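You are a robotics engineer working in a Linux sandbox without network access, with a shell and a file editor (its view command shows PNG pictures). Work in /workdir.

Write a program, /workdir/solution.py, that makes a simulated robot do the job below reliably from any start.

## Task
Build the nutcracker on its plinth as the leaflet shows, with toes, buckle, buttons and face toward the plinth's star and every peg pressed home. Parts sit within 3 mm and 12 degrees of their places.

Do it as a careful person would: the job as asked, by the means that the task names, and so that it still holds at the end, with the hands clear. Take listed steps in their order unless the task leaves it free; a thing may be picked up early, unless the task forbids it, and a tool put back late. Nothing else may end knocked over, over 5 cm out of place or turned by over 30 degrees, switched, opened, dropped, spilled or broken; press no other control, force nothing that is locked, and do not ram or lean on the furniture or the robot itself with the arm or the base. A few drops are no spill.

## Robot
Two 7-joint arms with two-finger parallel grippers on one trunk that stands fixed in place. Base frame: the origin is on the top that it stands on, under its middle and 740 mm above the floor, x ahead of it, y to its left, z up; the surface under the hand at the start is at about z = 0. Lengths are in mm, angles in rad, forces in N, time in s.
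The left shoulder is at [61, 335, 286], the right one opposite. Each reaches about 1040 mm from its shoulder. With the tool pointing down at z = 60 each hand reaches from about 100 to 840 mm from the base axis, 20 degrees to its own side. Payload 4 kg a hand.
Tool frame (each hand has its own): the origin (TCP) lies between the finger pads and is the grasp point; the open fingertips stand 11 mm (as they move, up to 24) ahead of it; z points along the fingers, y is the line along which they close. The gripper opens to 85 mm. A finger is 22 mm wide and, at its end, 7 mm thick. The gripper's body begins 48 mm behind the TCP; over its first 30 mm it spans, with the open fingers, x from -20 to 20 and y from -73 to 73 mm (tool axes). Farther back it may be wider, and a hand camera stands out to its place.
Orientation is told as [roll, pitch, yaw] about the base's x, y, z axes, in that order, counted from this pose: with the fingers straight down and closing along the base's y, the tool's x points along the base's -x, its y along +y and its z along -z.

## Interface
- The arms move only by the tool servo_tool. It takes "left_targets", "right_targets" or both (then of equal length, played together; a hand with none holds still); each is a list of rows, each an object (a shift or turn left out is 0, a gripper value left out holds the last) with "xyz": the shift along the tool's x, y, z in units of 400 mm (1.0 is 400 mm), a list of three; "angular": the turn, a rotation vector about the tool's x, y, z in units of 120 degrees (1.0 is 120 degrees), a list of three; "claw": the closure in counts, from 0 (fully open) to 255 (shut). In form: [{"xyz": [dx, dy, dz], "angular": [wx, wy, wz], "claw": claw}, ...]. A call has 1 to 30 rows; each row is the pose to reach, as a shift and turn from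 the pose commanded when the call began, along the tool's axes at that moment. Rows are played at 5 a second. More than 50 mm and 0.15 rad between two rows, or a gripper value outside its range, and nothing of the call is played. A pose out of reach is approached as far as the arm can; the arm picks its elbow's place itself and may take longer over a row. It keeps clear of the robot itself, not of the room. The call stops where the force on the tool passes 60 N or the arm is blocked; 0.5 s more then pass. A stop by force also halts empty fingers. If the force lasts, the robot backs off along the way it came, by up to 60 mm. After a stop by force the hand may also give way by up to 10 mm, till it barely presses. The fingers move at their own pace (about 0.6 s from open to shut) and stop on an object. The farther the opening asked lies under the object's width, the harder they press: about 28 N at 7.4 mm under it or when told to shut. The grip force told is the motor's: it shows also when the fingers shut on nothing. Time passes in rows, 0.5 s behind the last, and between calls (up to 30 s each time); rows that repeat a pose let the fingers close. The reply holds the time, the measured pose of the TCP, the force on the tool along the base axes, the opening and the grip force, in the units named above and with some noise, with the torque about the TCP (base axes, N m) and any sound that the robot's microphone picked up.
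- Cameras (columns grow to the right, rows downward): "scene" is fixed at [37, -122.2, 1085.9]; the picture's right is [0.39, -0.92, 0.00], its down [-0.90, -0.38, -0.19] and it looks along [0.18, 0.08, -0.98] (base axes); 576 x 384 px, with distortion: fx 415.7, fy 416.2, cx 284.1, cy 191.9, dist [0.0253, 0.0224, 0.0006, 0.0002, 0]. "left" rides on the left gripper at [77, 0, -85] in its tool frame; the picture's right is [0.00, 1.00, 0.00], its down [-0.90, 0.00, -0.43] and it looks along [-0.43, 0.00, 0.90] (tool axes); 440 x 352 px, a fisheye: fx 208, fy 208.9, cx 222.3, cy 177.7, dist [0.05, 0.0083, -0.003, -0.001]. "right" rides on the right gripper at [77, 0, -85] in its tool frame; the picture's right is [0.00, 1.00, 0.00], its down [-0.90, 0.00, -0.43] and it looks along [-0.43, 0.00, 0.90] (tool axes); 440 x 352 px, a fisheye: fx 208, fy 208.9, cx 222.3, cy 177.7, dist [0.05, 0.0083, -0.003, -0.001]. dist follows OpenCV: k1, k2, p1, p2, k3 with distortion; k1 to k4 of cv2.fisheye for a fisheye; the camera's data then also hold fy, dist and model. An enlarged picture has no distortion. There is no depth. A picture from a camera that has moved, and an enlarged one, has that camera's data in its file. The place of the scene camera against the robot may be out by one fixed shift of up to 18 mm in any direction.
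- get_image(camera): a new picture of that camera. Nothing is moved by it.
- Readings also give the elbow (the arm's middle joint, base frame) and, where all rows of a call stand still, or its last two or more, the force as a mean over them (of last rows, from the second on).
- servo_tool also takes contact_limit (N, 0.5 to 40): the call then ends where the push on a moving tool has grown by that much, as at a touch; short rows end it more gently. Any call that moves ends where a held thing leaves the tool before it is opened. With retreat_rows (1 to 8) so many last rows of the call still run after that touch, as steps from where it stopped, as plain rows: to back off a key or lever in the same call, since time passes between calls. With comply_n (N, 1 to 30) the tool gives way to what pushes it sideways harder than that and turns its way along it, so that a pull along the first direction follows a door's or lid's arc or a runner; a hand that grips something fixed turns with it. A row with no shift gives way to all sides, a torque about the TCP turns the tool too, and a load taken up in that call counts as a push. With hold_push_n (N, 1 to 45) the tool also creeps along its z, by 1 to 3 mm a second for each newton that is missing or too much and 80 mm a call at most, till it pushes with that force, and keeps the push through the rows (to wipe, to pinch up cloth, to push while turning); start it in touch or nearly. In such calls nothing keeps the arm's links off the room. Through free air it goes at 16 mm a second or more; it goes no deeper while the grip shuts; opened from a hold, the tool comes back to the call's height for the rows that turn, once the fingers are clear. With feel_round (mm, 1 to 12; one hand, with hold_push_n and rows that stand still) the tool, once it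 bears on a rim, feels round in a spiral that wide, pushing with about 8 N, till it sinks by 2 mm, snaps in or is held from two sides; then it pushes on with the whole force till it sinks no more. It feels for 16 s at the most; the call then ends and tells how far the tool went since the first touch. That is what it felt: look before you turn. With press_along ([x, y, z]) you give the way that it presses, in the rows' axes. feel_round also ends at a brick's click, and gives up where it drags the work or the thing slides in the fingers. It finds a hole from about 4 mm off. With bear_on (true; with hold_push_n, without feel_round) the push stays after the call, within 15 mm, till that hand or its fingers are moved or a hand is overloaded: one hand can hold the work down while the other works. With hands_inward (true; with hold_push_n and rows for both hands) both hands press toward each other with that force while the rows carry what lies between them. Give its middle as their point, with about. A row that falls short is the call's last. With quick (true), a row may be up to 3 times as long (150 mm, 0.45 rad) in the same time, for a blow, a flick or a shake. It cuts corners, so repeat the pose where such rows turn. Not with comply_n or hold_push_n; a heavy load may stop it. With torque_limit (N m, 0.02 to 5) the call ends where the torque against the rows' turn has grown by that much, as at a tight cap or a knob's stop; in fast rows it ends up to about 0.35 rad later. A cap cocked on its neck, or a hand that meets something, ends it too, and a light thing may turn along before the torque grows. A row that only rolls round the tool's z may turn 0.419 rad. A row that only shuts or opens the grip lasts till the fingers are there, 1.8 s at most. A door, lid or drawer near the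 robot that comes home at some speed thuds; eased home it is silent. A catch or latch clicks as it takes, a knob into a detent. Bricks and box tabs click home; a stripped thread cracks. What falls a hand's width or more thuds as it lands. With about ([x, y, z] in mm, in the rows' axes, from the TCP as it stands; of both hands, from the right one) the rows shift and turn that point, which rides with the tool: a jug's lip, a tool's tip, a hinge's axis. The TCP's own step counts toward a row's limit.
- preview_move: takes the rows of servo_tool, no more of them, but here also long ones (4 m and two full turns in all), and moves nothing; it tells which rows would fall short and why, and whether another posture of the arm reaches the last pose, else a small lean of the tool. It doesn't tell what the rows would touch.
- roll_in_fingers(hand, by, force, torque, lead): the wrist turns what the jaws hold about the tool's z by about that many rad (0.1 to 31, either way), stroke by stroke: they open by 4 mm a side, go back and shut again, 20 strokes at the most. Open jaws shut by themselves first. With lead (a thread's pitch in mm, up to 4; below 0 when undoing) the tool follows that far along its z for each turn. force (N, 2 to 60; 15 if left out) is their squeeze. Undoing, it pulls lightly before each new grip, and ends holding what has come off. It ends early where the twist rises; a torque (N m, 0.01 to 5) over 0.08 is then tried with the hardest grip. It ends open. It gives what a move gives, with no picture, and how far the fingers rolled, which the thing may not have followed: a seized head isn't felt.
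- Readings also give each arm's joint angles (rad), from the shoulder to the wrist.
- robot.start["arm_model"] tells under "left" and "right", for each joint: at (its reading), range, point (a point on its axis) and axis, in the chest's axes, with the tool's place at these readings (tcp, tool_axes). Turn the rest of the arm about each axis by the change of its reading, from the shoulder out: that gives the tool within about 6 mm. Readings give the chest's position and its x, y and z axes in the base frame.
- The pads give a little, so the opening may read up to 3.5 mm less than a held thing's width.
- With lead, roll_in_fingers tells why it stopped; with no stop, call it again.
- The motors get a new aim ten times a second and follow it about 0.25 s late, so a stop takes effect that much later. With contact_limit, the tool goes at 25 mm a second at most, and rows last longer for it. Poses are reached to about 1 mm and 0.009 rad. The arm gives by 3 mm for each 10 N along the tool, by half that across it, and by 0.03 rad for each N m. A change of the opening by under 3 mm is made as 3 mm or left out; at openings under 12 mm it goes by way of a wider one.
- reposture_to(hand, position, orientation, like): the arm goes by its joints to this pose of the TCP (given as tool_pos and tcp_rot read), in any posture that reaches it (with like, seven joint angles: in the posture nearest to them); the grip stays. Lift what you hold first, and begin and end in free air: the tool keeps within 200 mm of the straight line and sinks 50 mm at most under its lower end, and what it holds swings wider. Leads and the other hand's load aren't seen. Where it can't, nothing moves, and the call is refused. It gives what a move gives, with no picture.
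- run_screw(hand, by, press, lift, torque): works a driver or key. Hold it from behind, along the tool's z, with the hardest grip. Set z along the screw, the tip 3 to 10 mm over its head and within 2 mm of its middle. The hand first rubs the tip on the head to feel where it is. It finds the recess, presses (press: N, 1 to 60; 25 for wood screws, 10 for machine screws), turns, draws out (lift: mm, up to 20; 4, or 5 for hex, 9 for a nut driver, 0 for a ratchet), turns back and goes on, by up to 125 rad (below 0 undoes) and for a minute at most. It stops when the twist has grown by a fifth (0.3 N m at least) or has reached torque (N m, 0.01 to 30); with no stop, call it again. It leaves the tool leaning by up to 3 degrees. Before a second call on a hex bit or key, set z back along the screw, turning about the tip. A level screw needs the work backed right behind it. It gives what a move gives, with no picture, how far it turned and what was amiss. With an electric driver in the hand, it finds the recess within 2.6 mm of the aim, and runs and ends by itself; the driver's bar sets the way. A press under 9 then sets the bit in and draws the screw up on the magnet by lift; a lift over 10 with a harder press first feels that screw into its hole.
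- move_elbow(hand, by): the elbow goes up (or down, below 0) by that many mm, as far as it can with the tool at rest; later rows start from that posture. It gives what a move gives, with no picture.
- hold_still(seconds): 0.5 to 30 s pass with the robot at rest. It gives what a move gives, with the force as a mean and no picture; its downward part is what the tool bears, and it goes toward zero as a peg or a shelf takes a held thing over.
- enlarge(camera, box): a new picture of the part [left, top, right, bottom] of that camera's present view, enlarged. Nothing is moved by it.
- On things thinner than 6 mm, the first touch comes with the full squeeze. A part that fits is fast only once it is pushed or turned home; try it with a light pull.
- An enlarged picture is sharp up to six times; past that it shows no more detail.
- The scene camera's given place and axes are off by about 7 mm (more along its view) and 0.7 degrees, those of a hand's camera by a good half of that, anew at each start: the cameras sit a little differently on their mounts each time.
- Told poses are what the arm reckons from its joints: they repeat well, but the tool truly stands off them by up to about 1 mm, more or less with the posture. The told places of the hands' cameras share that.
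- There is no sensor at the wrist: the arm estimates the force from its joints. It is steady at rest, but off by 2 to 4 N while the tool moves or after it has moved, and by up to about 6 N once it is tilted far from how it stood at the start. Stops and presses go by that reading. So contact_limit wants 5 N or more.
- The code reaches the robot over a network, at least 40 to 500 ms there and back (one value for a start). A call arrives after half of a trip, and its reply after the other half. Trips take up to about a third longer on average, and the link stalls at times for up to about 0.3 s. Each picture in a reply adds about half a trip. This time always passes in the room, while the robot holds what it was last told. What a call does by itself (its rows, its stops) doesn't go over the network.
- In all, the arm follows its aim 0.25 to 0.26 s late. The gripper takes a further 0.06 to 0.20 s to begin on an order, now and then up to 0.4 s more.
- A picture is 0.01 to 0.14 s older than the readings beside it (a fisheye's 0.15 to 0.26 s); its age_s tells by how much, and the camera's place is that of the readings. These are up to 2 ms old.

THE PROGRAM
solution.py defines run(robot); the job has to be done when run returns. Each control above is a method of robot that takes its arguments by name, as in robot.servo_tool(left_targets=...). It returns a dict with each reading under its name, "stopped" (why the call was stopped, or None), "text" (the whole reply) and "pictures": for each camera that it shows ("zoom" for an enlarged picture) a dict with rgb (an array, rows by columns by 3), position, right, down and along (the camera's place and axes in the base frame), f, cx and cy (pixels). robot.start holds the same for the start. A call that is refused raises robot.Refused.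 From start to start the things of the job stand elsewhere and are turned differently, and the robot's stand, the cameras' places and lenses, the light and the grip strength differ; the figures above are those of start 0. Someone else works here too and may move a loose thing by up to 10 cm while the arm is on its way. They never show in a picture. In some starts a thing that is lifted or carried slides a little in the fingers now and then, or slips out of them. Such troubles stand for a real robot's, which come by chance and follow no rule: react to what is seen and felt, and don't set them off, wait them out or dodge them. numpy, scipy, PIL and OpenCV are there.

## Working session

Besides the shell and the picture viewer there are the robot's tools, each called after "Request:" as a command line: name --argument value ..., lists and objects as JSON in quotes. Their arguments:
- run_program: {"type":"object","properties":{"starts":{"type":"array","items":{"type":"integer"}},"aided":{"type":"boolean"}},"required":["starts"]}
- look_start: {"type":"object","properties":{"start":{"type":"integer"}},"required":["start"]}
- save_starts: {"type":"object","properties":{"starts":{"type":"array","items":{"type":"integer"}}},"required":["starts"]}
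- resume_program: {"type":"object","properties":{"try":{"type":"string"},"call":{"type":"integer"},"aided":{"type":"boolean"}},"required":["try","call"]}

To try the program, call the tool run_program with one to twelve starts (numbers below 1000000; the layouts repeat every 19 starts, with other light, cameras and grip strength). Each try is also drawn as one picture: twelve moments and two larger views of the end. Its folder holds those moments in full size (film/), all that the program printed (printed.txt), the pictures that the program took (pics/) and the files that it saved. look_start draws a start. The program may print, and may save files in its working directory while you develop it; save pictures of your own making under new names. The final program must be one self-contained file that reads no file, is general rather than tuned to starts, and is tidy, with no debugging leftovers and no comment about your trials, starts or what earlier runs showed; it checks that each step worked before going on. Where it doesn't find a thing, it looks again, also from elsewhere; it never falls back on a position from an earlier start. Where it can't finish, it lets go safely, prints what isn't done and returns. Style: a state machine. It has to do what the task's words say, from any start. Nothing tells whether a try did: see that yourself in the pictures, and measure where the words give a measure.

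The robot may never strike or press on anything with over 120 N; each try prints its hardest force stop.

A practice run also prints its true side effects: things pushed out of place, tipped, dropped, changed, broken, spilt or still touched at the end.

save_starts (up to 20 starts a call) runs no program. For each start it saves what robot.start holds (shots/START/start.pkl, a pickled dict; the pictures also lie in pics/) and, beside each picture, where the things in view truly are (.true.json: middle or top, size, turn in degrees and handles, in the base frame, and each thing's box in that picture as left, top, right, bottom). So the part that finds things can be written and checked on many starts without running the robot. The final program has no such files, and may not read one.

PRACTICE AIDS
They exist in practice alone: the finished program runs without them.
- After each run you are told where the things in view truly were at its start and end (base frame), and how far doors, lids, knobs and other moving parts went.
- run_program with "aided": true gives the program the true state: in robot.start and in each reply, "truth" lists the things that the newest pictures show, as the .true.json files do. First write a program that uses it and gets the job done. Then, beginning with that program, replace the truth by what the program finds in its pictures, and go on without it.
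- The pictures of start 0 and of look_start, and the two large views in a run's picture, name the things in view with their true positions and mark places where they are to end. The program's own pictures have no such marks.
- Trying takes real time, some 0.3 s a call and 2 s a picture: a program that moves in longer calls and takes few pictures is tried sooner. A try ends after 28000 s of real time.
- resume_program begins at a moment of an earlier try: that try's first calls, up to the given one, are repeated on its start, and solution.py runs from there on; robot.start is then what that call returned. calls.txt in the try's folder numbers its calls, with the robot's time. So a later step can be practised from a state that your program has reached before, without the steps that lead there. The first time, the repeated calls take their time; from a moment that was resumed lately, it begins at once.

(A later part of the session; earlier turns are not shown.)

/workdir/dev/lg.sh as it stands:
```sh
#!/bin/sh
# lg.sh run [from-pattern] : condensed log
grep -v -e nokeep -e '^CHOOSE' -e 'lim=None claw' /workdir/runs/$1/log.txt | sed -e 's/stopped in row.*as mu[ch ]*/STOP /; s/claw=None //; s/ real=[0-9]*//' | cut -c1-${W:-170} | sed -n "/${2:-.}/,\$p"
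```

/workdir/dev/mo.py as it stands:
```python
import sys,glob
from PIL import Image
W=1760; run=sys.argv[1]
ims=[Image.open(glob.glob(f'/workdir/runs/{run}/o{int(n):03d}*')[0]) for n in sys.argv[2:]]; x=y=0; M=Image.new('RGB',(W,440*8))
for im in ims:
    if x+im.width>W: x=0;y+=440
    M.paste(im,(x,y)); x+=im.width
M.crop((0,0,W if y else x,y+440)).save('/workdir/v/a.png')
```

```bash
cd /workdir/dev; grep -n "staff" ../runs/015_start0/log.txt | head -5 | cut -c1-700; grep -n "staff" ../runs/015_start2/log.txt | head -3 | cut -c1-700; ls ../runs/015_start2/o0{78,79,80,81}* ../runs/015_start2/stock*; python3 mo.py 015_start2 78 79 80 81
```

```text
6:   first leg [190.9 388.9  10.8] tilt 90; second leg [307.2 267.2  45. ] tilt 0; drum [ 316.7 -316.5   24.4] tilt 1; waist [345.2 176.1  28.2] tilt 0; coat [414.5 154.5  34.1] tilt 0; straight arm [ 436.3 -308.7   49.7] tilt 1; bent arm [ 419.1 -241.5   54.6] tilt 0; head [469.2 415.8  18. ] tilt 88; hat [ 153.6 -190.4   19.2] tilt 92; plume [ 215.  -328.1    9.4] tilt 87; staff [ 443.1 -414.1   95.1] tilt 0
307:   plume [ 490.8 -153.6    8. ] tilt 91; staff [ 441.7 -413.7   95.7] tilt 0
328:   plume [365.6  32.6   8.4] tilt 88; staff [ 443.7 -413.7   95.7] tilt 0
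365:LOCATE staff #947 t=1454 real=1434
367:RECOVER staff #955 t=1468 real=1447 it is not where it was seen
6:   first leg [ 40.7 463.2  18.1] tilt 80; second leg [208.6 384.6  47.1] tilt 1; drum [ 216.3 -212.5   24.8] tilt 1; waist [274.  377.6  29.7] tilt 6; coat [325.  280.6  35.4] tilt 1; straight arm [ 335.4 -216.7   48.7] tilt 0; bent arm [ 325.8 -148.7   53.9] tilt 1; head [348.9 550.6  21.9] tilt 85; hat [ 138.  -175.8   20.5] tilt 97; plume [ 145.  -278.2   10. ] tilt 92; staff [ 329.9 -323.7   96.9] tilt 0
282:LOCATE staff #763 t=1410 real=1315
284:RECOVER staff #770 t=1422 real=1325 it is not where it was seen
../runs/015_start2/o078_pin_staff.jpg
../runs/015_start2/o079_survey.jpg
../runs/015_start2/o080_survey.jpg
../runs/015_start2/o081_survey.jpg
../runs/015_start2/stock1006.pkl
../runs/015_start2/stock1048.pkl
../runs/015_start2/stock1100.pkl
../runs/015_start2/stock1142.pkl
../runs/015_start2/stock1188.pkl
../runs/015_start2/stock1229.pkl
../runs/015_start2/stock1270.pkl
../runs/015_start2/stock1309.pkl
../runs/015_start2/stock1354.pkl
../runs/015_start2/stock68.pkl
../runs/015_start2/stock823.pkl
../runs/015_start2/stock868.pkl
../runs/015_start2/stock911.pkl
../runs/015_start2/stock956.pkl
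```

View /workdir/v/a.png

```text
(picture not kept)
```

```bash
cd /workdir/dev; cat p2c_search.py; sed -n 1,19p p5_room.py
```

```text
# ---------------------------------------------------------------- searching for poses

class Witness:
    """Views that vouch for poses of a shape by its paints, given the rest of the scene."""

    def __init__(self, views, scene):
        self.views, self.evidence = views, [view.evidence(scene) for view in views]

    def weigh(self, shape, poses, count):
        """For each pose: the log odds summed over the area that shows, and that area (square mm)."""
        points, normals, paints, patch = shape.skin(count)
        points, normals = np.float32(points.T), np.float32(normals.T)
        total, shown = np.zeros(len(poses)), np.zeros(len(poses))
        centres = carry(poses, shape.centre)
        for view, (odds, depth) in zip(self.views, self.evidence):
            far = np.linalg.norm(centres - view.eye, axis=1)
            near = np.nonzero(view.inside(view.project(centres), -view.f * shape.radius / far.min()))[0]
            if not len(near):
                continue
            seen = np.float32(inverse(view.pose) @ poses[near])
            local = seen[:, :3, :3] @ points + seen[:, :3, 3:]
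            x, y, z = local[:, 0], local[:, 1], np.maximum(local[:, 2], 20)
            length = np.sqrt(x * x + y * y + z * z)
            column = np.floor((x / z * view.f + view.middle[0] + 0.5) / 2).astype(np.int32)
            row = np.floor((y / z * view.f + view.middle[1] + 0.5) / 2).astype(np.int32)
            inside = (column >= 0) & (column < depth.shape[1]) & (row >= 0) & (row < depth.shape[0])
            index = (row * depth.shape[1] + column) * inside
            facing = np.maximum(-np.sum((seen[:, :3, :3] @ normals) * local, 1), 0) / length
            area = facing * (inside & (length < depth.ravel()[index] + 3)) * (np.median(far[near]) / length) ** 2
            total[near] += patch * np.sum(area * odds.ravel()[index * odds.shape[2] + paints], 1)
            shown[near] += patch * area.sum(1)
        return total, shown

    def standing_out(self, points, paints):
        """Whether one of these paints shows at each point in all views that see it, and in some."""
        least = np.full(len(points), np.inf)
        for view, (odds, depth) in zip(self.views, self.evidence):
            pixels = view.project(points)
            column, row = np.clip((pixels + 0.5) // 2, 0, view.size // 2 - 1).astype(int).T
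            sees = view.inside(pixels) & (np.linalg.norm(points - view.eye, axis=1) < depth[row, column] + 3)
            best = cv2.dilate(cv2.blur(odds[..., paints].max(-1), (3, 3)), np.ones((5, 5), np.uint8))
            least[sees] = np.minimum(least, best[row, column])[sees]
        return np.isfinite(least) & (least > 0.7)

    def search(self, shape, seeds, spread, keep=12, settle=None, rounds=9):
        """Climbs from the best of the seeds by random steps of about the spread (six values, mm and
        degrees, base axes). Returns the poses reached and their scores, best first."""
        random = np.random.default_rng(len(seeds))
        scores = np.concatenate([self.weigh(shape, batch, 60)[0]
                                 for batch in np.array_split(seeds, len(seeds) // 4000 + 1)])
        poses = seeds[distinct(shape, seeds, scores, keep, max(spread[:3]) * 1.5)]
        for number in range(rounds):
            steps = random.normal(size=(len(poses), 30, 6)) * spread * 0.78 ** number
            steps *= random.random(steps.shape) < 0.6
            steps[..., 3:] = np.radians(steps[..., 3:])
            steps[:, 0] = 0
            tried = nudged(poses[:, None], steps, carry(poses, shape.centre)[:, None]).reshape(-1, 4, 4)
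            tried = settle(shape, tried) if settle else tried
            scores = self.weigh(shape, tried, 200 if number < rounds - 3 else 700)[0].reshape(len(poses), -1)
            poses, scores = tried.reshape(-1, 30, 4, 4)[np.arange(len(poses)), scores.argmax(1)], scores.max(1)
            order = np.argsort(-scores)[:max(3, len(poses) * 3 // 4) if number > 1 else None]
            poses, scores = poses[order], scores[order]
        return poses, scores


Trial = collections.namedtuple("Trial", "body score share quality")


def judge(witness, scene, shape, pose, slack=(4, 4, 4, 8, 8, 8)):
    """Fits a shape by its edges from a rough pose, and weighs edges and paints together."""
    body = Body(shape, pose)
    hits, count = fit([copy.copy(view) for view in witness.views], [body], [slack], scene,
                      view_slack=(0.5, 0.1))[0][0].sum(0)
    (odds,), (area,) = witness.weigh(shape, body.pose[None], 700)
    return Trial(body, odds + 14 * (hits - 0.3 * count), hits / (count + 10), odds / (area + 30))


def distinct(shape, poses, scores, count, apart):
    """The numbers of the best poses that differ from each other."""
    order = np.argsort(-scores)[:3000]
    marks = carry(poses[order], shape.centre + np.vstack([np.eye(3), -np.eye(3)]) * min(shape.radius, 60) / 2)
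    chosen, free = [], np.ones(len(order), bool)
    while free.any() and len(chosen) < count:
        chosen.append(free.argmax())
        free &= np.linalg.norm(marks - marks[chosen[-1]], axis=2).max(1) > apart
    return order[chosen]


@functools.lru_cache(None)
def resting_turns(shape):
    """Rotations in which a shape can lie or stand on a level top, all yaws included."""
    hull = ConvexHull(shape.corners)
    middle = shape.skin(200)[0].mean(0)
    downs = hull.equations[:, :3]
    heights = -(downs @ middle + hull.equations[:, 3])
    feet = middle + downs * heights[:, None]
    spans = np.linalg.norm(np.ptp(shape.corners[hull.simplices], axis=1), axis=1)
    steady = ((feet @ downs.T + hull.equations[:, 3]).max(1) < 0.05) & (spans > 0.45 * heights)
    chosen = []
    for down in downs[steady][np.argsort(heights[steady])]:
        if all(degrees_between(down, other) > 35 for other in chosen):
            chosen.append(down)
    lying = np.swapaxes(frame_along(-np.array(chosen)), 1, 2)
    return (turn_about("z", np.arange(0, 360, 20))[:, None] @ lying).reshape(-1, 3, 3)


@functools.lru_cache(None)
def resting_heights(shape):
    """How high a shape's centre is in each of those rotations."""
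    return -((shape.corners - shape.centre) @ resting_turns(shape)[:, 2].T).min(0)


def poses_at(shape, centres, turns):
    """The shape with its centre at each of the places, in each of the rotations."""
    return pose_of(centres[:, None] - turns @ shape.centre, turns).reshape(-1, 4, 4)


# ---------------------------------------------------------------- the parts and the room

class Part:
    """A part of the nutcracker: its seats on the plinth, the stops on its way there, whether it snaps home,
    and its crown, where it is pressed, with the width of what stands up from there between the fingers."""

    def __init__(self, name, shape, seats, crown, peg_length=10.0, leads=((0, 0, 22),), snaps=True,
                 symmetric=False, crown_peg=0.0):
        self.name, self.shape, self.seats, self.snaps, self.symmetric = name, shape, seats, snaps, symmetric
        self.crown, self.crown_peg = np.array(crown, float), crown_peg
        self.peg_length, self.leads = peg_length, np.array(leads, float)
        self.body, self.held, self.home, self.not_at = None, False, False, []

    def may_be_at(self, points):
        """Whether these places are apart from those where it has been missed."""
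        spots = np.reshape(self.not_at, (-1, 1, 3))
        return np.all(np.linalg.norm((points - spots)[..., :2], axis=-1) > 30, 0)
```

```bash
cd /workdir/dev; W=170 ./lg.sh 015_start0 "LOCATE waist" | sed -n 1,36p; echo ...; W=200 ./lg.sh 015_start0 "LOCATE hat" | sed -n 1,100p | grep -v -e '^INSPECT' -e '^CARRY' -e 'lim=7'; grep -A3 "pin o129" ../runs/015_start0/log.txt | cut -c1-150;  grep -A6 "plan r c=1.7 g=1.5 w=14" ../runs/015_start0/log.txt | cut -c1-150
```

```text
LOCATE waist #257 t=380
   pin o025 729.0 [344.8 175.8  28.1] tilt 0 first 0.69/2.0 best[0] 0.69/2.0
PICK waist #267 t=398
   plan l c=2.5 g=1.6 w=38+13.0 as=0 at=[11.   0.  41.2] lean 15/17 (0, 12, 86)
   follow o026 first 0.77/2.7 moved [0.6 0.1]
INSPECT waist #277 t=419
   follow o027 first 0.75/2.8 moved [0.6 0.1]
CARRY waist #279 t=420
   plan l c=0.5 g=0.0 w=39+None as=0 at=[11.3  0.3 41.4] lean -1/17 (0, 12, 86)
ALIGN waist #282 t=428
   gauge o028 off [ 1.   0.3 38.8] 1.5 fig [ 0.1 -1.6 -1.2] first 0.65/2.6 best[1] 0.66/2.6 moved [0.2 0.2]
   gauge o029 off [ 0.5 -0.3 22.3] 0.8 fig [ 0.1  0.  -0.4] first 0.66/2.8 best[1] 0.67/2.8 moved [0.3 0.4]
INSERT waist #291 t=434
    #293 l lim=7 w=38.1 F=[0.6 1.1 0.9] off=[-0.1  0.2 10.1] STOP 
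    #296 l lim=7 w=38.1 F=[ 0.1  1.8 -0.8] off=[ 1.  -0.1  9.8] STOP 
    #299 l lim=7 w=38.1 F=[0.9 1.1 0.8] off=[ 1.3  0.9 10.3] STOP 
    #302 l lim=7 w=38.1 F=[0.1 0.5 0.9] off=[-0.7  1.2 10.1] STOP 
    #305 l lim=7 w=38.1 F=[0.4 1.4 0. ] off=[-1.7  0.  10.1] STOP 
    #308 l lim=7 w=38.1 F=[0.2 1.2 0.6] off=[-1.1 -1.4 10. ] STOP 
    #311 l lim=7 w=38.1 F=[ 0.2  1.3 -0.7] off=[ 0.5 -0.8  9.9] STOP 
RECOVER waist #312 t=456 the peg does not find its hole
INSPECT waist #315 t=458
   follow o030 first 0.72/2.8 moved [0.4 0.7]
CARRY waist #317 t=460
   plan l c=0.4 g=0.0 w=39+None as=0 at=[11.4  0.4 41.2] lean -1/15 (0, 12, 86)
ALIGN waist #319 t=463
   gauge o031 off [-1.3 -0.4 36.6] 0.2 fig [ 0.5 -0.4  0.1] first 0.63/1.9 best[0] 0.63/1.9 moved [0.4 0.3]
   gauge o032 off [ 0.7 -0.3 22.1] 0.5 fig [-0.   0.2  0.2] first 0.66/2.0 best[0] 0.66/2.0 moved [0.4 0.3]
INSERT waist #328 t=469
    #330 l lim=7 w=38.1 F=[0.8 0.9 0.8] off=[0.5 0.2 9.6] STOP 
    #333 l lim=7 w=38.1 F=[-0.5  1.5  1.9] off=[1.  0.3 0.1]  
    push #333 0.0/4 0.0/6 0.0/8 side [-0.4  0.1] F [-1.5  2.6  8.4]
   gauge o033 off [ 1.3  0.3 -0. ] 0.7 fig [-0.3 -0.2  0.2] first 0.69/2.4 best[0] 0.69/2.4 moved [0.4 0.5]
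VERIFY waist #343 t=484
   gauge o034 off [ 1.3  0.4 -0.1] 0.5 fig [-0.  -0.1  0.2] first 0.70/2.4 moved [0.4 0.1]
LOCATE coat #346 t=485
...
LOCATE hat #610 t=885
   pin o066 inf [ 154.  -191.5   19.7] tilt 89 first 0.71/2.5 best[0] 0.71/2.5
PICK hat #617 t=895
   plan r c=3.8 g=2.0 w=40+13.0 as=0 at=[11.  -1.  44.9] lean 44/45 (0, 12, 200)
   follow o067 first 0.80/2.2 moved [0.5 0.2]
RECOVER hat #630 t=927 the hand met something
LOCATE hat #631 t=928
   pin o068 inf [ 119.4 -238.8   19.7] tilt 89 first 0.70/2.7 best[0] 0.70/2.7
PICK hat #639 t=943
   plan r c=4.4 g=2.6 w=38+13.0 as=0 at=[16.5  0.2 28.6] lean 61/29 (0, 12, 200)
   follow o069 first 0.78/2.6 moved [0.4 0.3]
   follow o070 first 0.71/2.0 moved [0.2 0.1]
   plan r c=0.3 g=0.0 w=39+None as=0 at=[16.4  0.4 28.3] lean -1/30 (0, 12, 200)
ALIGN hat #655 t=979
   gauge o071 off [ 1.1  1.6 36.7] 0.6 fig [-0.4  0.1  0.2] first 0.68/0.6 best[1] 0.68/0.6 moved [0.5 0.3]
   gauge o072 off [-0.6 -0.1 22. ] 0.2 fig [ 0.1 -0.2  0.1] first 0.68/0.6 best[1] 0.69/0.6 moved [0.4 0.1]
INSERT hat #664 t=986
    push #666 3.7/6 3.7/8 3.6/10 3.3/11 0.3/8snap side [0.4 1.2] F [-1.   1.2  8.1]
VERIFY hat #675 t=998
   gauge o073 off [0.3 0.5 0.7] 0.6 fig [-0.2 -1.1 -0.3] first 0.71/1.3 moved [0.4 0.2]
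LOCATE plume #678 t=998
   pin o074 inf [ 214.7 -328.3    7.6] tilt 90 first 0.77/2.4 best[3] 0.82/2.4
PICK plume #687 t=1014
   plan r c=11.5 g=5.1 w=15+9.0 as=-4 at=[-10.1 -23.   18. ] lean 20/90 (0, 12, 242)
   follow o075 first 0.76/2.3 moved [0.7 0.8]
RECOVER plume #696 t=1036 the fingers did not close on it
LOCATE plume #698 t=1039
   pin o076 inf [ 206.6 -331.2    7.7] tilt 90 first 0.86/2.4 best[0] 0.86/2.4
PICK plume #705 t=1052
   plan r c=11.7 g=4.5 w=15+9.0 as=-4 at=[24.8 -4.3 15. ] lean 20/90 (0, 12, 242)
   follow o077 first 0.78/2.2 moved [0.5 0.8]
RECOVER plume #714 t=1073 the fingers did not close on it
LOCATE plume #716 t=1076
   pin o078 inf [ 203.8 -331.7    7.6] tilt 89 first 0.79/2.3 best[0] 0.79/2.3
PICK plume #723 t=1087
   plan r c=11.7 g=5.1 w=15+9.0 as=-4 at=[24.1 -6.8 18. ] lean 20/90 (0, 12, 242)
   follow o079 first 0.00/-2.8 best[1] 0.00/0.0 moved None
RECOVER plume #729 t=1101 it has moved
LOCATE plume #730 t=1104
   pin o080 inf [ 150.6 -402.1    8. ] tilt 90 first 0.79/2.3 best[0] 0.79/2.3
PICK plume #739 t=1119
   plan r c=17.2 g=3.6 w=15+13.0 as=0 at=[19.1  9.7 -0.3] lean 45/45 [428.7 141.8  22.7]
   plan None
   follow o081 first 0.82/2.5 moved [0.9 0.1]
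   follow o082 first 0.84/1.3 moved [0.6 0.3]
   plan r c=9.8 g=0.0 w=16+None as=0 at=[18.9  9.4 -0.8] lean -1/45 [428.7 141.8  22.7]
    #759 reposture_to stopped (right hand): the held thing left the tool; the commanded pose is now the measured one thud
RECOVER plume #759 t=1164 the way was blocked: stopped (right hand): the held thing left the tool; the commanded pose is now the measured one
LOCATE plume #759 t=1164
RECOVER plume #763 t=1169 it is not where it was seen
SURVEY plume #763 t=1169
TAKE_STOCK plume #789 t=1206
   [ -50.  755. -655.  615.] figure [318.8 -22.1   0. ] [array([ 377.4, -322.7,   36.6]), array([369.4, 228.5,   7.1])]
   plume [ 490.8 -153.6    8. ] tilt 91; staff [ 441.7 -413.7   95.7] tilt 0
LOCATE plume #805 t=1229
   pin o086 inf [ 490.1 -153.5    7.4] tilt 89 first 0.80/2.5 best[2] 0.84/2.5
PICK plume #813 t=1247
   plan r c=6.6 g=2.8 w=15+13.0 as=0 at=[ 11.5 -19.1  15. ] lean 1/90 (0, 12, 242)
   follow o087 first 0.90/2.6 moved [1.5 0.6]
   follow o088 first 0.66/-0.7 best[0] 0.66/-0.7 moved [0.6 0.1]
   plan r c=2.3 g=0.0 w=16+None as=0 at=[ 11.2 -18.8  14.9] lean -1/90 (0, 12, 242)
    #833 reposture_to stopped (right hand): the held thing left the tool; the commanded pose is now the measured one thud, thud
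RECOVER plume #833 t=1291 the way was blocked: stopped (right hand): the held thing left the tool; the commanded pose is now the measured one
LOCATE plume #833 t=1291
RECOVER plume #837 t=1296 it is not where it was seen
SURVEY plume #837 t=1296
TAKE_STOCK plume #864 t=1335
   [ -50.  755. -655.  615.] figure [318.5 -22.1  -0. ] [array([ 378.2, -322.7,   36.2]), array([369. , 227.2,   7.1])]
   plume [365.6  32.6   8.4] tilt 88; staff [ 443.7 -413.7   95.7] tilt 0
LOCATE plume #877 t=1351
   pin o092 inf [365.1  32.2   8.7] tilt 90 first 0.80/2.3 best[0] 0.80/2.3
PICK plume #884 t=1363
   plan l c=12.9 g=2.9 w=15+13.0 as=0 at=[-18.6  11.7   0.3] lean 15/15 [428.9 233.1  22.7]
   follow o093 first 0.77/2.1 moved [0.7 0.4]
   follow o094 first 0.70/0.9 moved [0.8 0.5]
   plan l c=8.3 g=0.0 w=16+None as=0 at=[-18.8  11.4  -0.3] lean -1/15 [432.5 230.   22.7]
LAY_DOWN plume #896 t=1388
    #898 l lim=6 w=14.9 F=[1.1 0.5 2.1] off=[ -97.8  246.8 -218.4] STOP 
LOCATE plume #902 t=1400
   pin o095 inf [425.5 223.9  23.2] tilt 90 first 0.79/2.2 best[0] 0.79/2.2
PICK plume #908 t=1407
   plan l c=6.2 g=2.6 w=15+13.0 as=0 at=[19.8  0.3 18. ] lean 0/90 (0, 12, 242)
   follow o096 first 0.81/2.1 moved [0.8 0.4]
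   follow o097 first 0.79/1.2 moved [1.  0.3]
   plan l c=2.2 g=0.0 w=16+None as=0 at=[19.9  0.6 18.3] lean -1/91 (0, 12, 242)
ALIGN plume #924 t=1435
   gauge o098 off [ 0.1 -0.6 35.8] 0.6 fig [-0.3 -0.1  1.3] first 0.66/-0.4 best[0] 0.66/-0.4 moved [1.4 0.4]
   gauge o099 off [-0.3  0.5 21.7] 0.5 fig [0.1 0.5 0.2] first 0.64/-0.2 best[0] 0.64/-0.2 moved [0.4 0.4]
INSERT plume #933 t=1441
   pin o129 inf [ 443.2 -414.1   95.6] tilt 0 first 0.89/2.0 best[3] 0.89/2.0
PICK staff #1336 t=1990 real=1932
   plan r c=1.7 g=1.5 w=14+13.0 as=0 at=[  5.2   3.  166.8] lean 0/0 (-41, -15, 24)
    #1337 r lim=None claw=170 w=27.9 F=[-1.7  1.2  1.4] off=  
   plan r c=1.7 g=1.5 w=14+13.0 as=0 at=[  5.2   3.  166.8] lean 0/0 (-41, -15, 24)
    #1337 r lim=None claw=170 w=27.9 F=[-1.7  1.2  1.4] off=  
   follow o130 first 0.64/1.1 best[2] 0.61/1.5 moved [7. 2.]
RECOVER staff #1341 t=1999 real=1940 it has moved
CHOOSE staff #1342 t=2000 real=1941
LOCATE staff #1342 t=2000 real=1941
   pin o131 None [ 457.8 -338.2   30.5] tilt 21 
```

```bash
cd /workdir/dev; cat p3_robot.py
```

```text
# ---------------------------------------------------------------- the robot's geometry

FINGERS_DOWN = np.diag([-1.0, 1.0, -1.0])
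CAMERA_MOUNT = pose_of([77, 0, -85], turn_about("y", -25.5) @ turn_about("z", 90))
FAR = 60.0      # gaps wider than this are not told apart


def fingertip(width):
    """How far the fingertips stand ahead of the TCP at this opening."""
    return np.sqrt(57.5 ** 2 - (width / 2 - 5.5) ** 2) - 33


@functools.lru_cache(None)
def hand_balls(width):
    """Balls (x, y, z, radius) in the tool's frame that fill the hand, with room to spare behind the pads."""
    pad, tip = width / 2, fingertip(width)
    knuckle = np.array([0, np.interp(width, (0, 40, 85), (54, 59, 63)), np.interp(width, (0, 85), (-62, -86)), 14])
    joint = np.array([0, pad + 22, tip - 51, 14])
    side = [(x, pad + 3.5, tip - z, 3.5) for x in (-7.5, 0, 7.5) for z in (3.5, 10, 17, 25, 34)]
    side += [(x, pad + y, tip - 0.5, 0.6) for x in (-10.5, 10.5) for y in (0.6, 6.5)]
    side += [(x, pad + 6.5, tip - z, 6.5) for x in (-4, 4) for z in (13, 24, 35)]
    side += [joint, (joint + knuckle) / 2, knuckle, (0, 16, -68, 24), (0, 24, -86, 24)]
    side += [(x, pad + 7, tip - 49, 10) for x in (-8, 8)] + [(x, pad / 2 + 10, tip / 2 - 64, 12) for x in (-10, 10)]
    side += [(62, 28, -152, 28)]
    middle = [(0, 0, -122, 47), (0, 0, -160, 46), (0, 0, -205, 47), (0, 0, -255, 50), (0, 0, -308, 55),
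              (81, 0, -98, 25), (54, 0, -110, 16), (-41, 0, -97, 27)]
    return np.concatenate([side, np.multiply(side, (1, -1, 1, 1)), middle])


def balls_for(widths, shape=None, grips=None):
    """For each opening the hand's balls, and behind them those of a shape held at each grip."""
    balls = np.array([hand_balls(round(width)) for width in np.clip(widths, 0, 85)])
    if shape is None:
        return balls
    skin = carry(grips, shape.skin(40)[0])
    return np.concatenate([balls, np.concatenate([skin, np.full(skin.shape[:-1] + (1,), 3.0)], -1)], 1)


@functools.lru_cache(None)
def hand_shape(width):
    pad, tip = width / 2, fingertip(width)
    solids = [loft("hand", (-100, 39), (-310, 42), sides=12), block("hand", (-20, 20), (-43, 43), (-102, -47)),
              block("hand", (36, 101), (-16, 16), (-124, -87)), block("hand", (-54, -27), (-16, 16), (-119, -81)),
              block("hand", (38, 81), (-50, 50), (-166, -137))]
    for side in (-1, 1):
        solids += [block("hand", (-11, 11), side * np.array([pad, pad + 7]), (tip - 38, tip)),
                   block("hand", (-9, 9), side * np.array([pad + 7, pad + 13]), (tip - 44, tip - 6)),
                   Solid([(x * wide, side * y, z) for x in (-1, 1) for wide, y, z in (
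                       (14, pad, tip - 38), (14, pad + 31, tip - 44), (20, 70, -62), (20, 68, -91), (20, 8, -85))],
                       "hand")]
    return Shape(solids)


@functools.lru_cache(None)
def limb_shape(length):
    return Shape([loft("hand", (-45, 50), (length + 45, 50), sides=12)], [barrel(50, (-45, length + 45))])


def frame_along(way):
    """Some rotation whose z axis points that way."""
    way = unit(way)
    across = unit(np.cross(way, [0.31, 0.95, 0.02]))
    return np.stack([across, np.cross(way, across), way], -1)


def clearance(bodies, centres, radii):
    """The least gap between the bodies and each set of balls (sets by balls by 3)."""
    flat = centres.reshape(-1, 3)
    sizes = np.broadcast_to(radii, centres.shape[:-1]).ravel()
    gaps, squares = np.full(len(flat), FAR), np.sum(flat ** 2, 1)
    for body in bodies:
        middle = body.centre
        near = np.nonzero(squares - 2 * flat @ middle + middle @ middle < (body.shape.radius + FAR + sizes) ** 2)[0]
        if not len(near):
            continue
        local, gap = body.pose[:3, :3].T @ (flat[near] - body.pose[:3, 3]).T, np.inf
        for centre, half, rounding in body.shape.bulks:
            x, y, z = np.abs(local - centre[:, None]) - (half - (rounding, rounding, 0))[:, None]
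            side = np.sqrt(np.maximum(x, 0) ** 2 + np.maximum(y, 0) ** 2) + np.minimum(np.maximum(x, y), 0) - rounding
            gap = np.minimum(gap, np.sqrt(np.maximum(side, 0) ** 2 + np.maximum(z, 0) ** 2)
                             + np.minimum(np.maximum(side, z), 0))
        gaps[near] = np.minimum(gaps[near], gap - sizes[near])
    return gaps.reshape(centres.shape[:-1]).min(-1)


def gaps_at(bodies, tools, balls):
    """The least gap between the bodies and balls that ride on the tool, at each of its poses."""
    return clearance(bodies, carry(tools, balls[..., :3]), balls[..., 3])


def tightness(gaps):
    """What it costs to work in so little room."""
    return np.where(gaps > 1.5, (np.maximum(7 - gaps, 0) / 4) ** 2, np.inf)


def backed(tools, by):
    """Tool poses drawn back along the fingers."""
    return shifted(tools, -tools[..., :3, 2] * np.asarray(by)[..., None])


class Chain:
    """The seven joints of one arm: rolls and bends by turns."""

    def __init__(self, model, chest):
        self.reference = np.array(model["at"])
        self.low, self.high = np.transpose(model["range"])
        self.points, self.axes = np.add(model["point"], chest), unit(model["axis"])
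        self.tool = pose_of(np.add(model["tcp"], chest), turn(rotvec_of(np.transpose(model["tool_axes"]))))
        self.stretched, points, axes = self.forward(np.zeros(7))
        self.signs = np.round(axes[:, 1] + axes[:, 2])
        self.shoulder = np.append(points[0, :2], points[1, 2])
        self.lengths = np.diff([points[1, 2], points[3, 2], points[5, 2], self.stretched[2, 3]])

    def forward(self, joints):
        """The tool's pose, and a point on each joint's axis and its direction."""
        rot, shift, points, axes = np.eye(3), np.zeros(joints.shape[:-1] + (3,)), [], []
        for point, axis, angle in zip(self.points, self.axes, np.moveaxis(joints - self.reference, -1, 0)):
            points.append(rot @ point + shift)
            axes.append(rot @ axis + 0 * shift)
            cross, angle = np.cross(np.eye(3), axis), angle[..., None, None]
            rot = rot @ (np.eye(3) + np.sin(angle) * cross + (1 - np.cos(angle)) * (cross @ cross))
            shift = points[-1] - rot @ point
        return pose_of(shift, rot) @ self.tool, np.stack(points, -2), np.stack(axes, -2)

    def refine(self, poses, joints, rounds=6):
        """Postures near these that reach the poses, and whether they do."""
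        for _ in range(rounds):
            tool, points, axes = self.forward(joints)
            miss = np.concatenate([(poses[..., :3, 3] - tool[..., :3, 3]) / 300,
                                   rotvec_of(poses[..., :3, :3] @ np.swapaxes(tool[..., :3, :3], -1, -2))], -1)
            slopes = np.concatenate([np.cross(axes, tool[..., None, :3, 3] - points) / 300, axes], -1)
            normal = np.swapaxes(slopes, -1, -2) @ slopes + 1e-3 * np.eye(6)
            step = (slopes @ np.linalg.solve(normal, miss[..., None]))[..., 0]
            joints = joints + step / np.maximum(1, 2 * np.abs(step).max(-1, keepdims=True))
        return joints, (np.linalg.norm(miss, axis=-1) < 4e-3) & (self.leeway(joints).min(-1) > 0.05)

    def leeway(self, joints):
        return np.minimum(joints - self.low, self.high - joints)

    def sketch(self, poses, swivels):
        """Rough postures for each pose: for each swivel of the elbow, the wrist bent either way."""
        upper, fore, hand = self.lengths
        poses = poses[:, None]
        span = poses[..., :3, 3] - hand * poses[..., :3, 2] - self.shoulder
        far, way = np.linalg.norm(span, axis=-1, keepdims=True), unit(span)
        out = np.clip((far ** 2 + upper ** 2 - fore ** 2) / (2 * far * upper), -1, 1)
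        aside = unit(np.cross(UP, way))
        swivels = np.radians(swivels)[:, None]
        arm = way * out + (np.cross(way, aside) * np.cos(swivels) + aside * np.sin(swivels)) * np.sqrt(1 - out ** 2)
        forearm = unit(span - upper * arm)
        facing = np.where(np.sum(arm[..., :2] * forearm[..., :2], -1) * arm[..., 2]
                          >= np.sum(arm[..., :2] ** 2, -1) * forearm[..., 2], 1, -1)
        angles = [np.arctan2(facing * arm[..., 1], facing * arm[..., 0]), facing * np.arccos(arm[..., 2])]
        rot = turn_about("z", np.degrees(angles[0])) @ turn_about("y", np.degrees(angles[1]))
        local = np.einsum("...ij,...i->...j", rot, forearm)
        angles += [np.arctan2(local[..., 1], local[..., 0]), np.arccos(np.clip(local[..., 2], -1, 1))]
        rot = rot @ turn_about("z", np.degrees(angles[2])) @ turn_about("y", np.degrees(angles[3]))
        rest = np.swapaxes(rot, -1, -2) @ poses[..., :3, :3] @ self.stretched[:3, :3].T
        return self.signs * np.concatenate([np.stack(angles + [
            np.arctan2(bend * rest[..., 1, 2], bend * rest[..., 0, 2]), bend * np.arccos(np.clip(rest[..., 2, 2], -1, 1)),
            np.arctan2(bend * rest[..., 2, 1], -bend * rest[..., 2, 0])], -1) for bend in (1, -1)], 1)

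    def strain(self, joints):
        """How awkward postures are: near a joint's end, or with a straight wrist or elbow."""
        return (np.sum(np.maximum(0.45 - self.leeway(joints), 0) ** 2, -1) * 12
                + np.sum(np.maximum(0.6 - np.abs(joints[..., [3, 5]]), 0) ** 2, -1) * 14)

    def reach_costs(self, poses):
        """About how awkward it is to reach each pose."""
        joints = self.sketch(poses, (0, 40, -40))
        return np.where(self.leeway(joints).min(-1) > 0, self.strain(joints), 15).min(1)

    def limb_gaps(self, bodies, joints):
        """The least gap of the upper arm and forearm to the bodies and to the arm's own hand."""
        tool, points, _ = self.forward(joints)
        shoulder, elbow, wrist = (points[:, None, k] for k in (1, 3, 5))
        balls = np.concatenate([shoulder + (elbow - shoulder) * np.linspace(0.4, 1, 5)[:, None],
                                elbow + (wrist - elbow) * np.linspace(0.2, 0.8, 4)[:, None]], 1)
        hand = hand_balls(85)[hand_balls(85)[:, 3] > 13]
        away, way = carry(tool, hand[:, :3]) - shoulder, unit(elbow - shoulder)
        away -= way * np.clip(np.sum(away * way, -1, keepdims=True), 0, self.lengths[0])
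        return np.minimum(clearance(bodies, balls, 58), (np.linalg.norm(away, axis=-1) - hand[:, 3] - 55).min(1))
```

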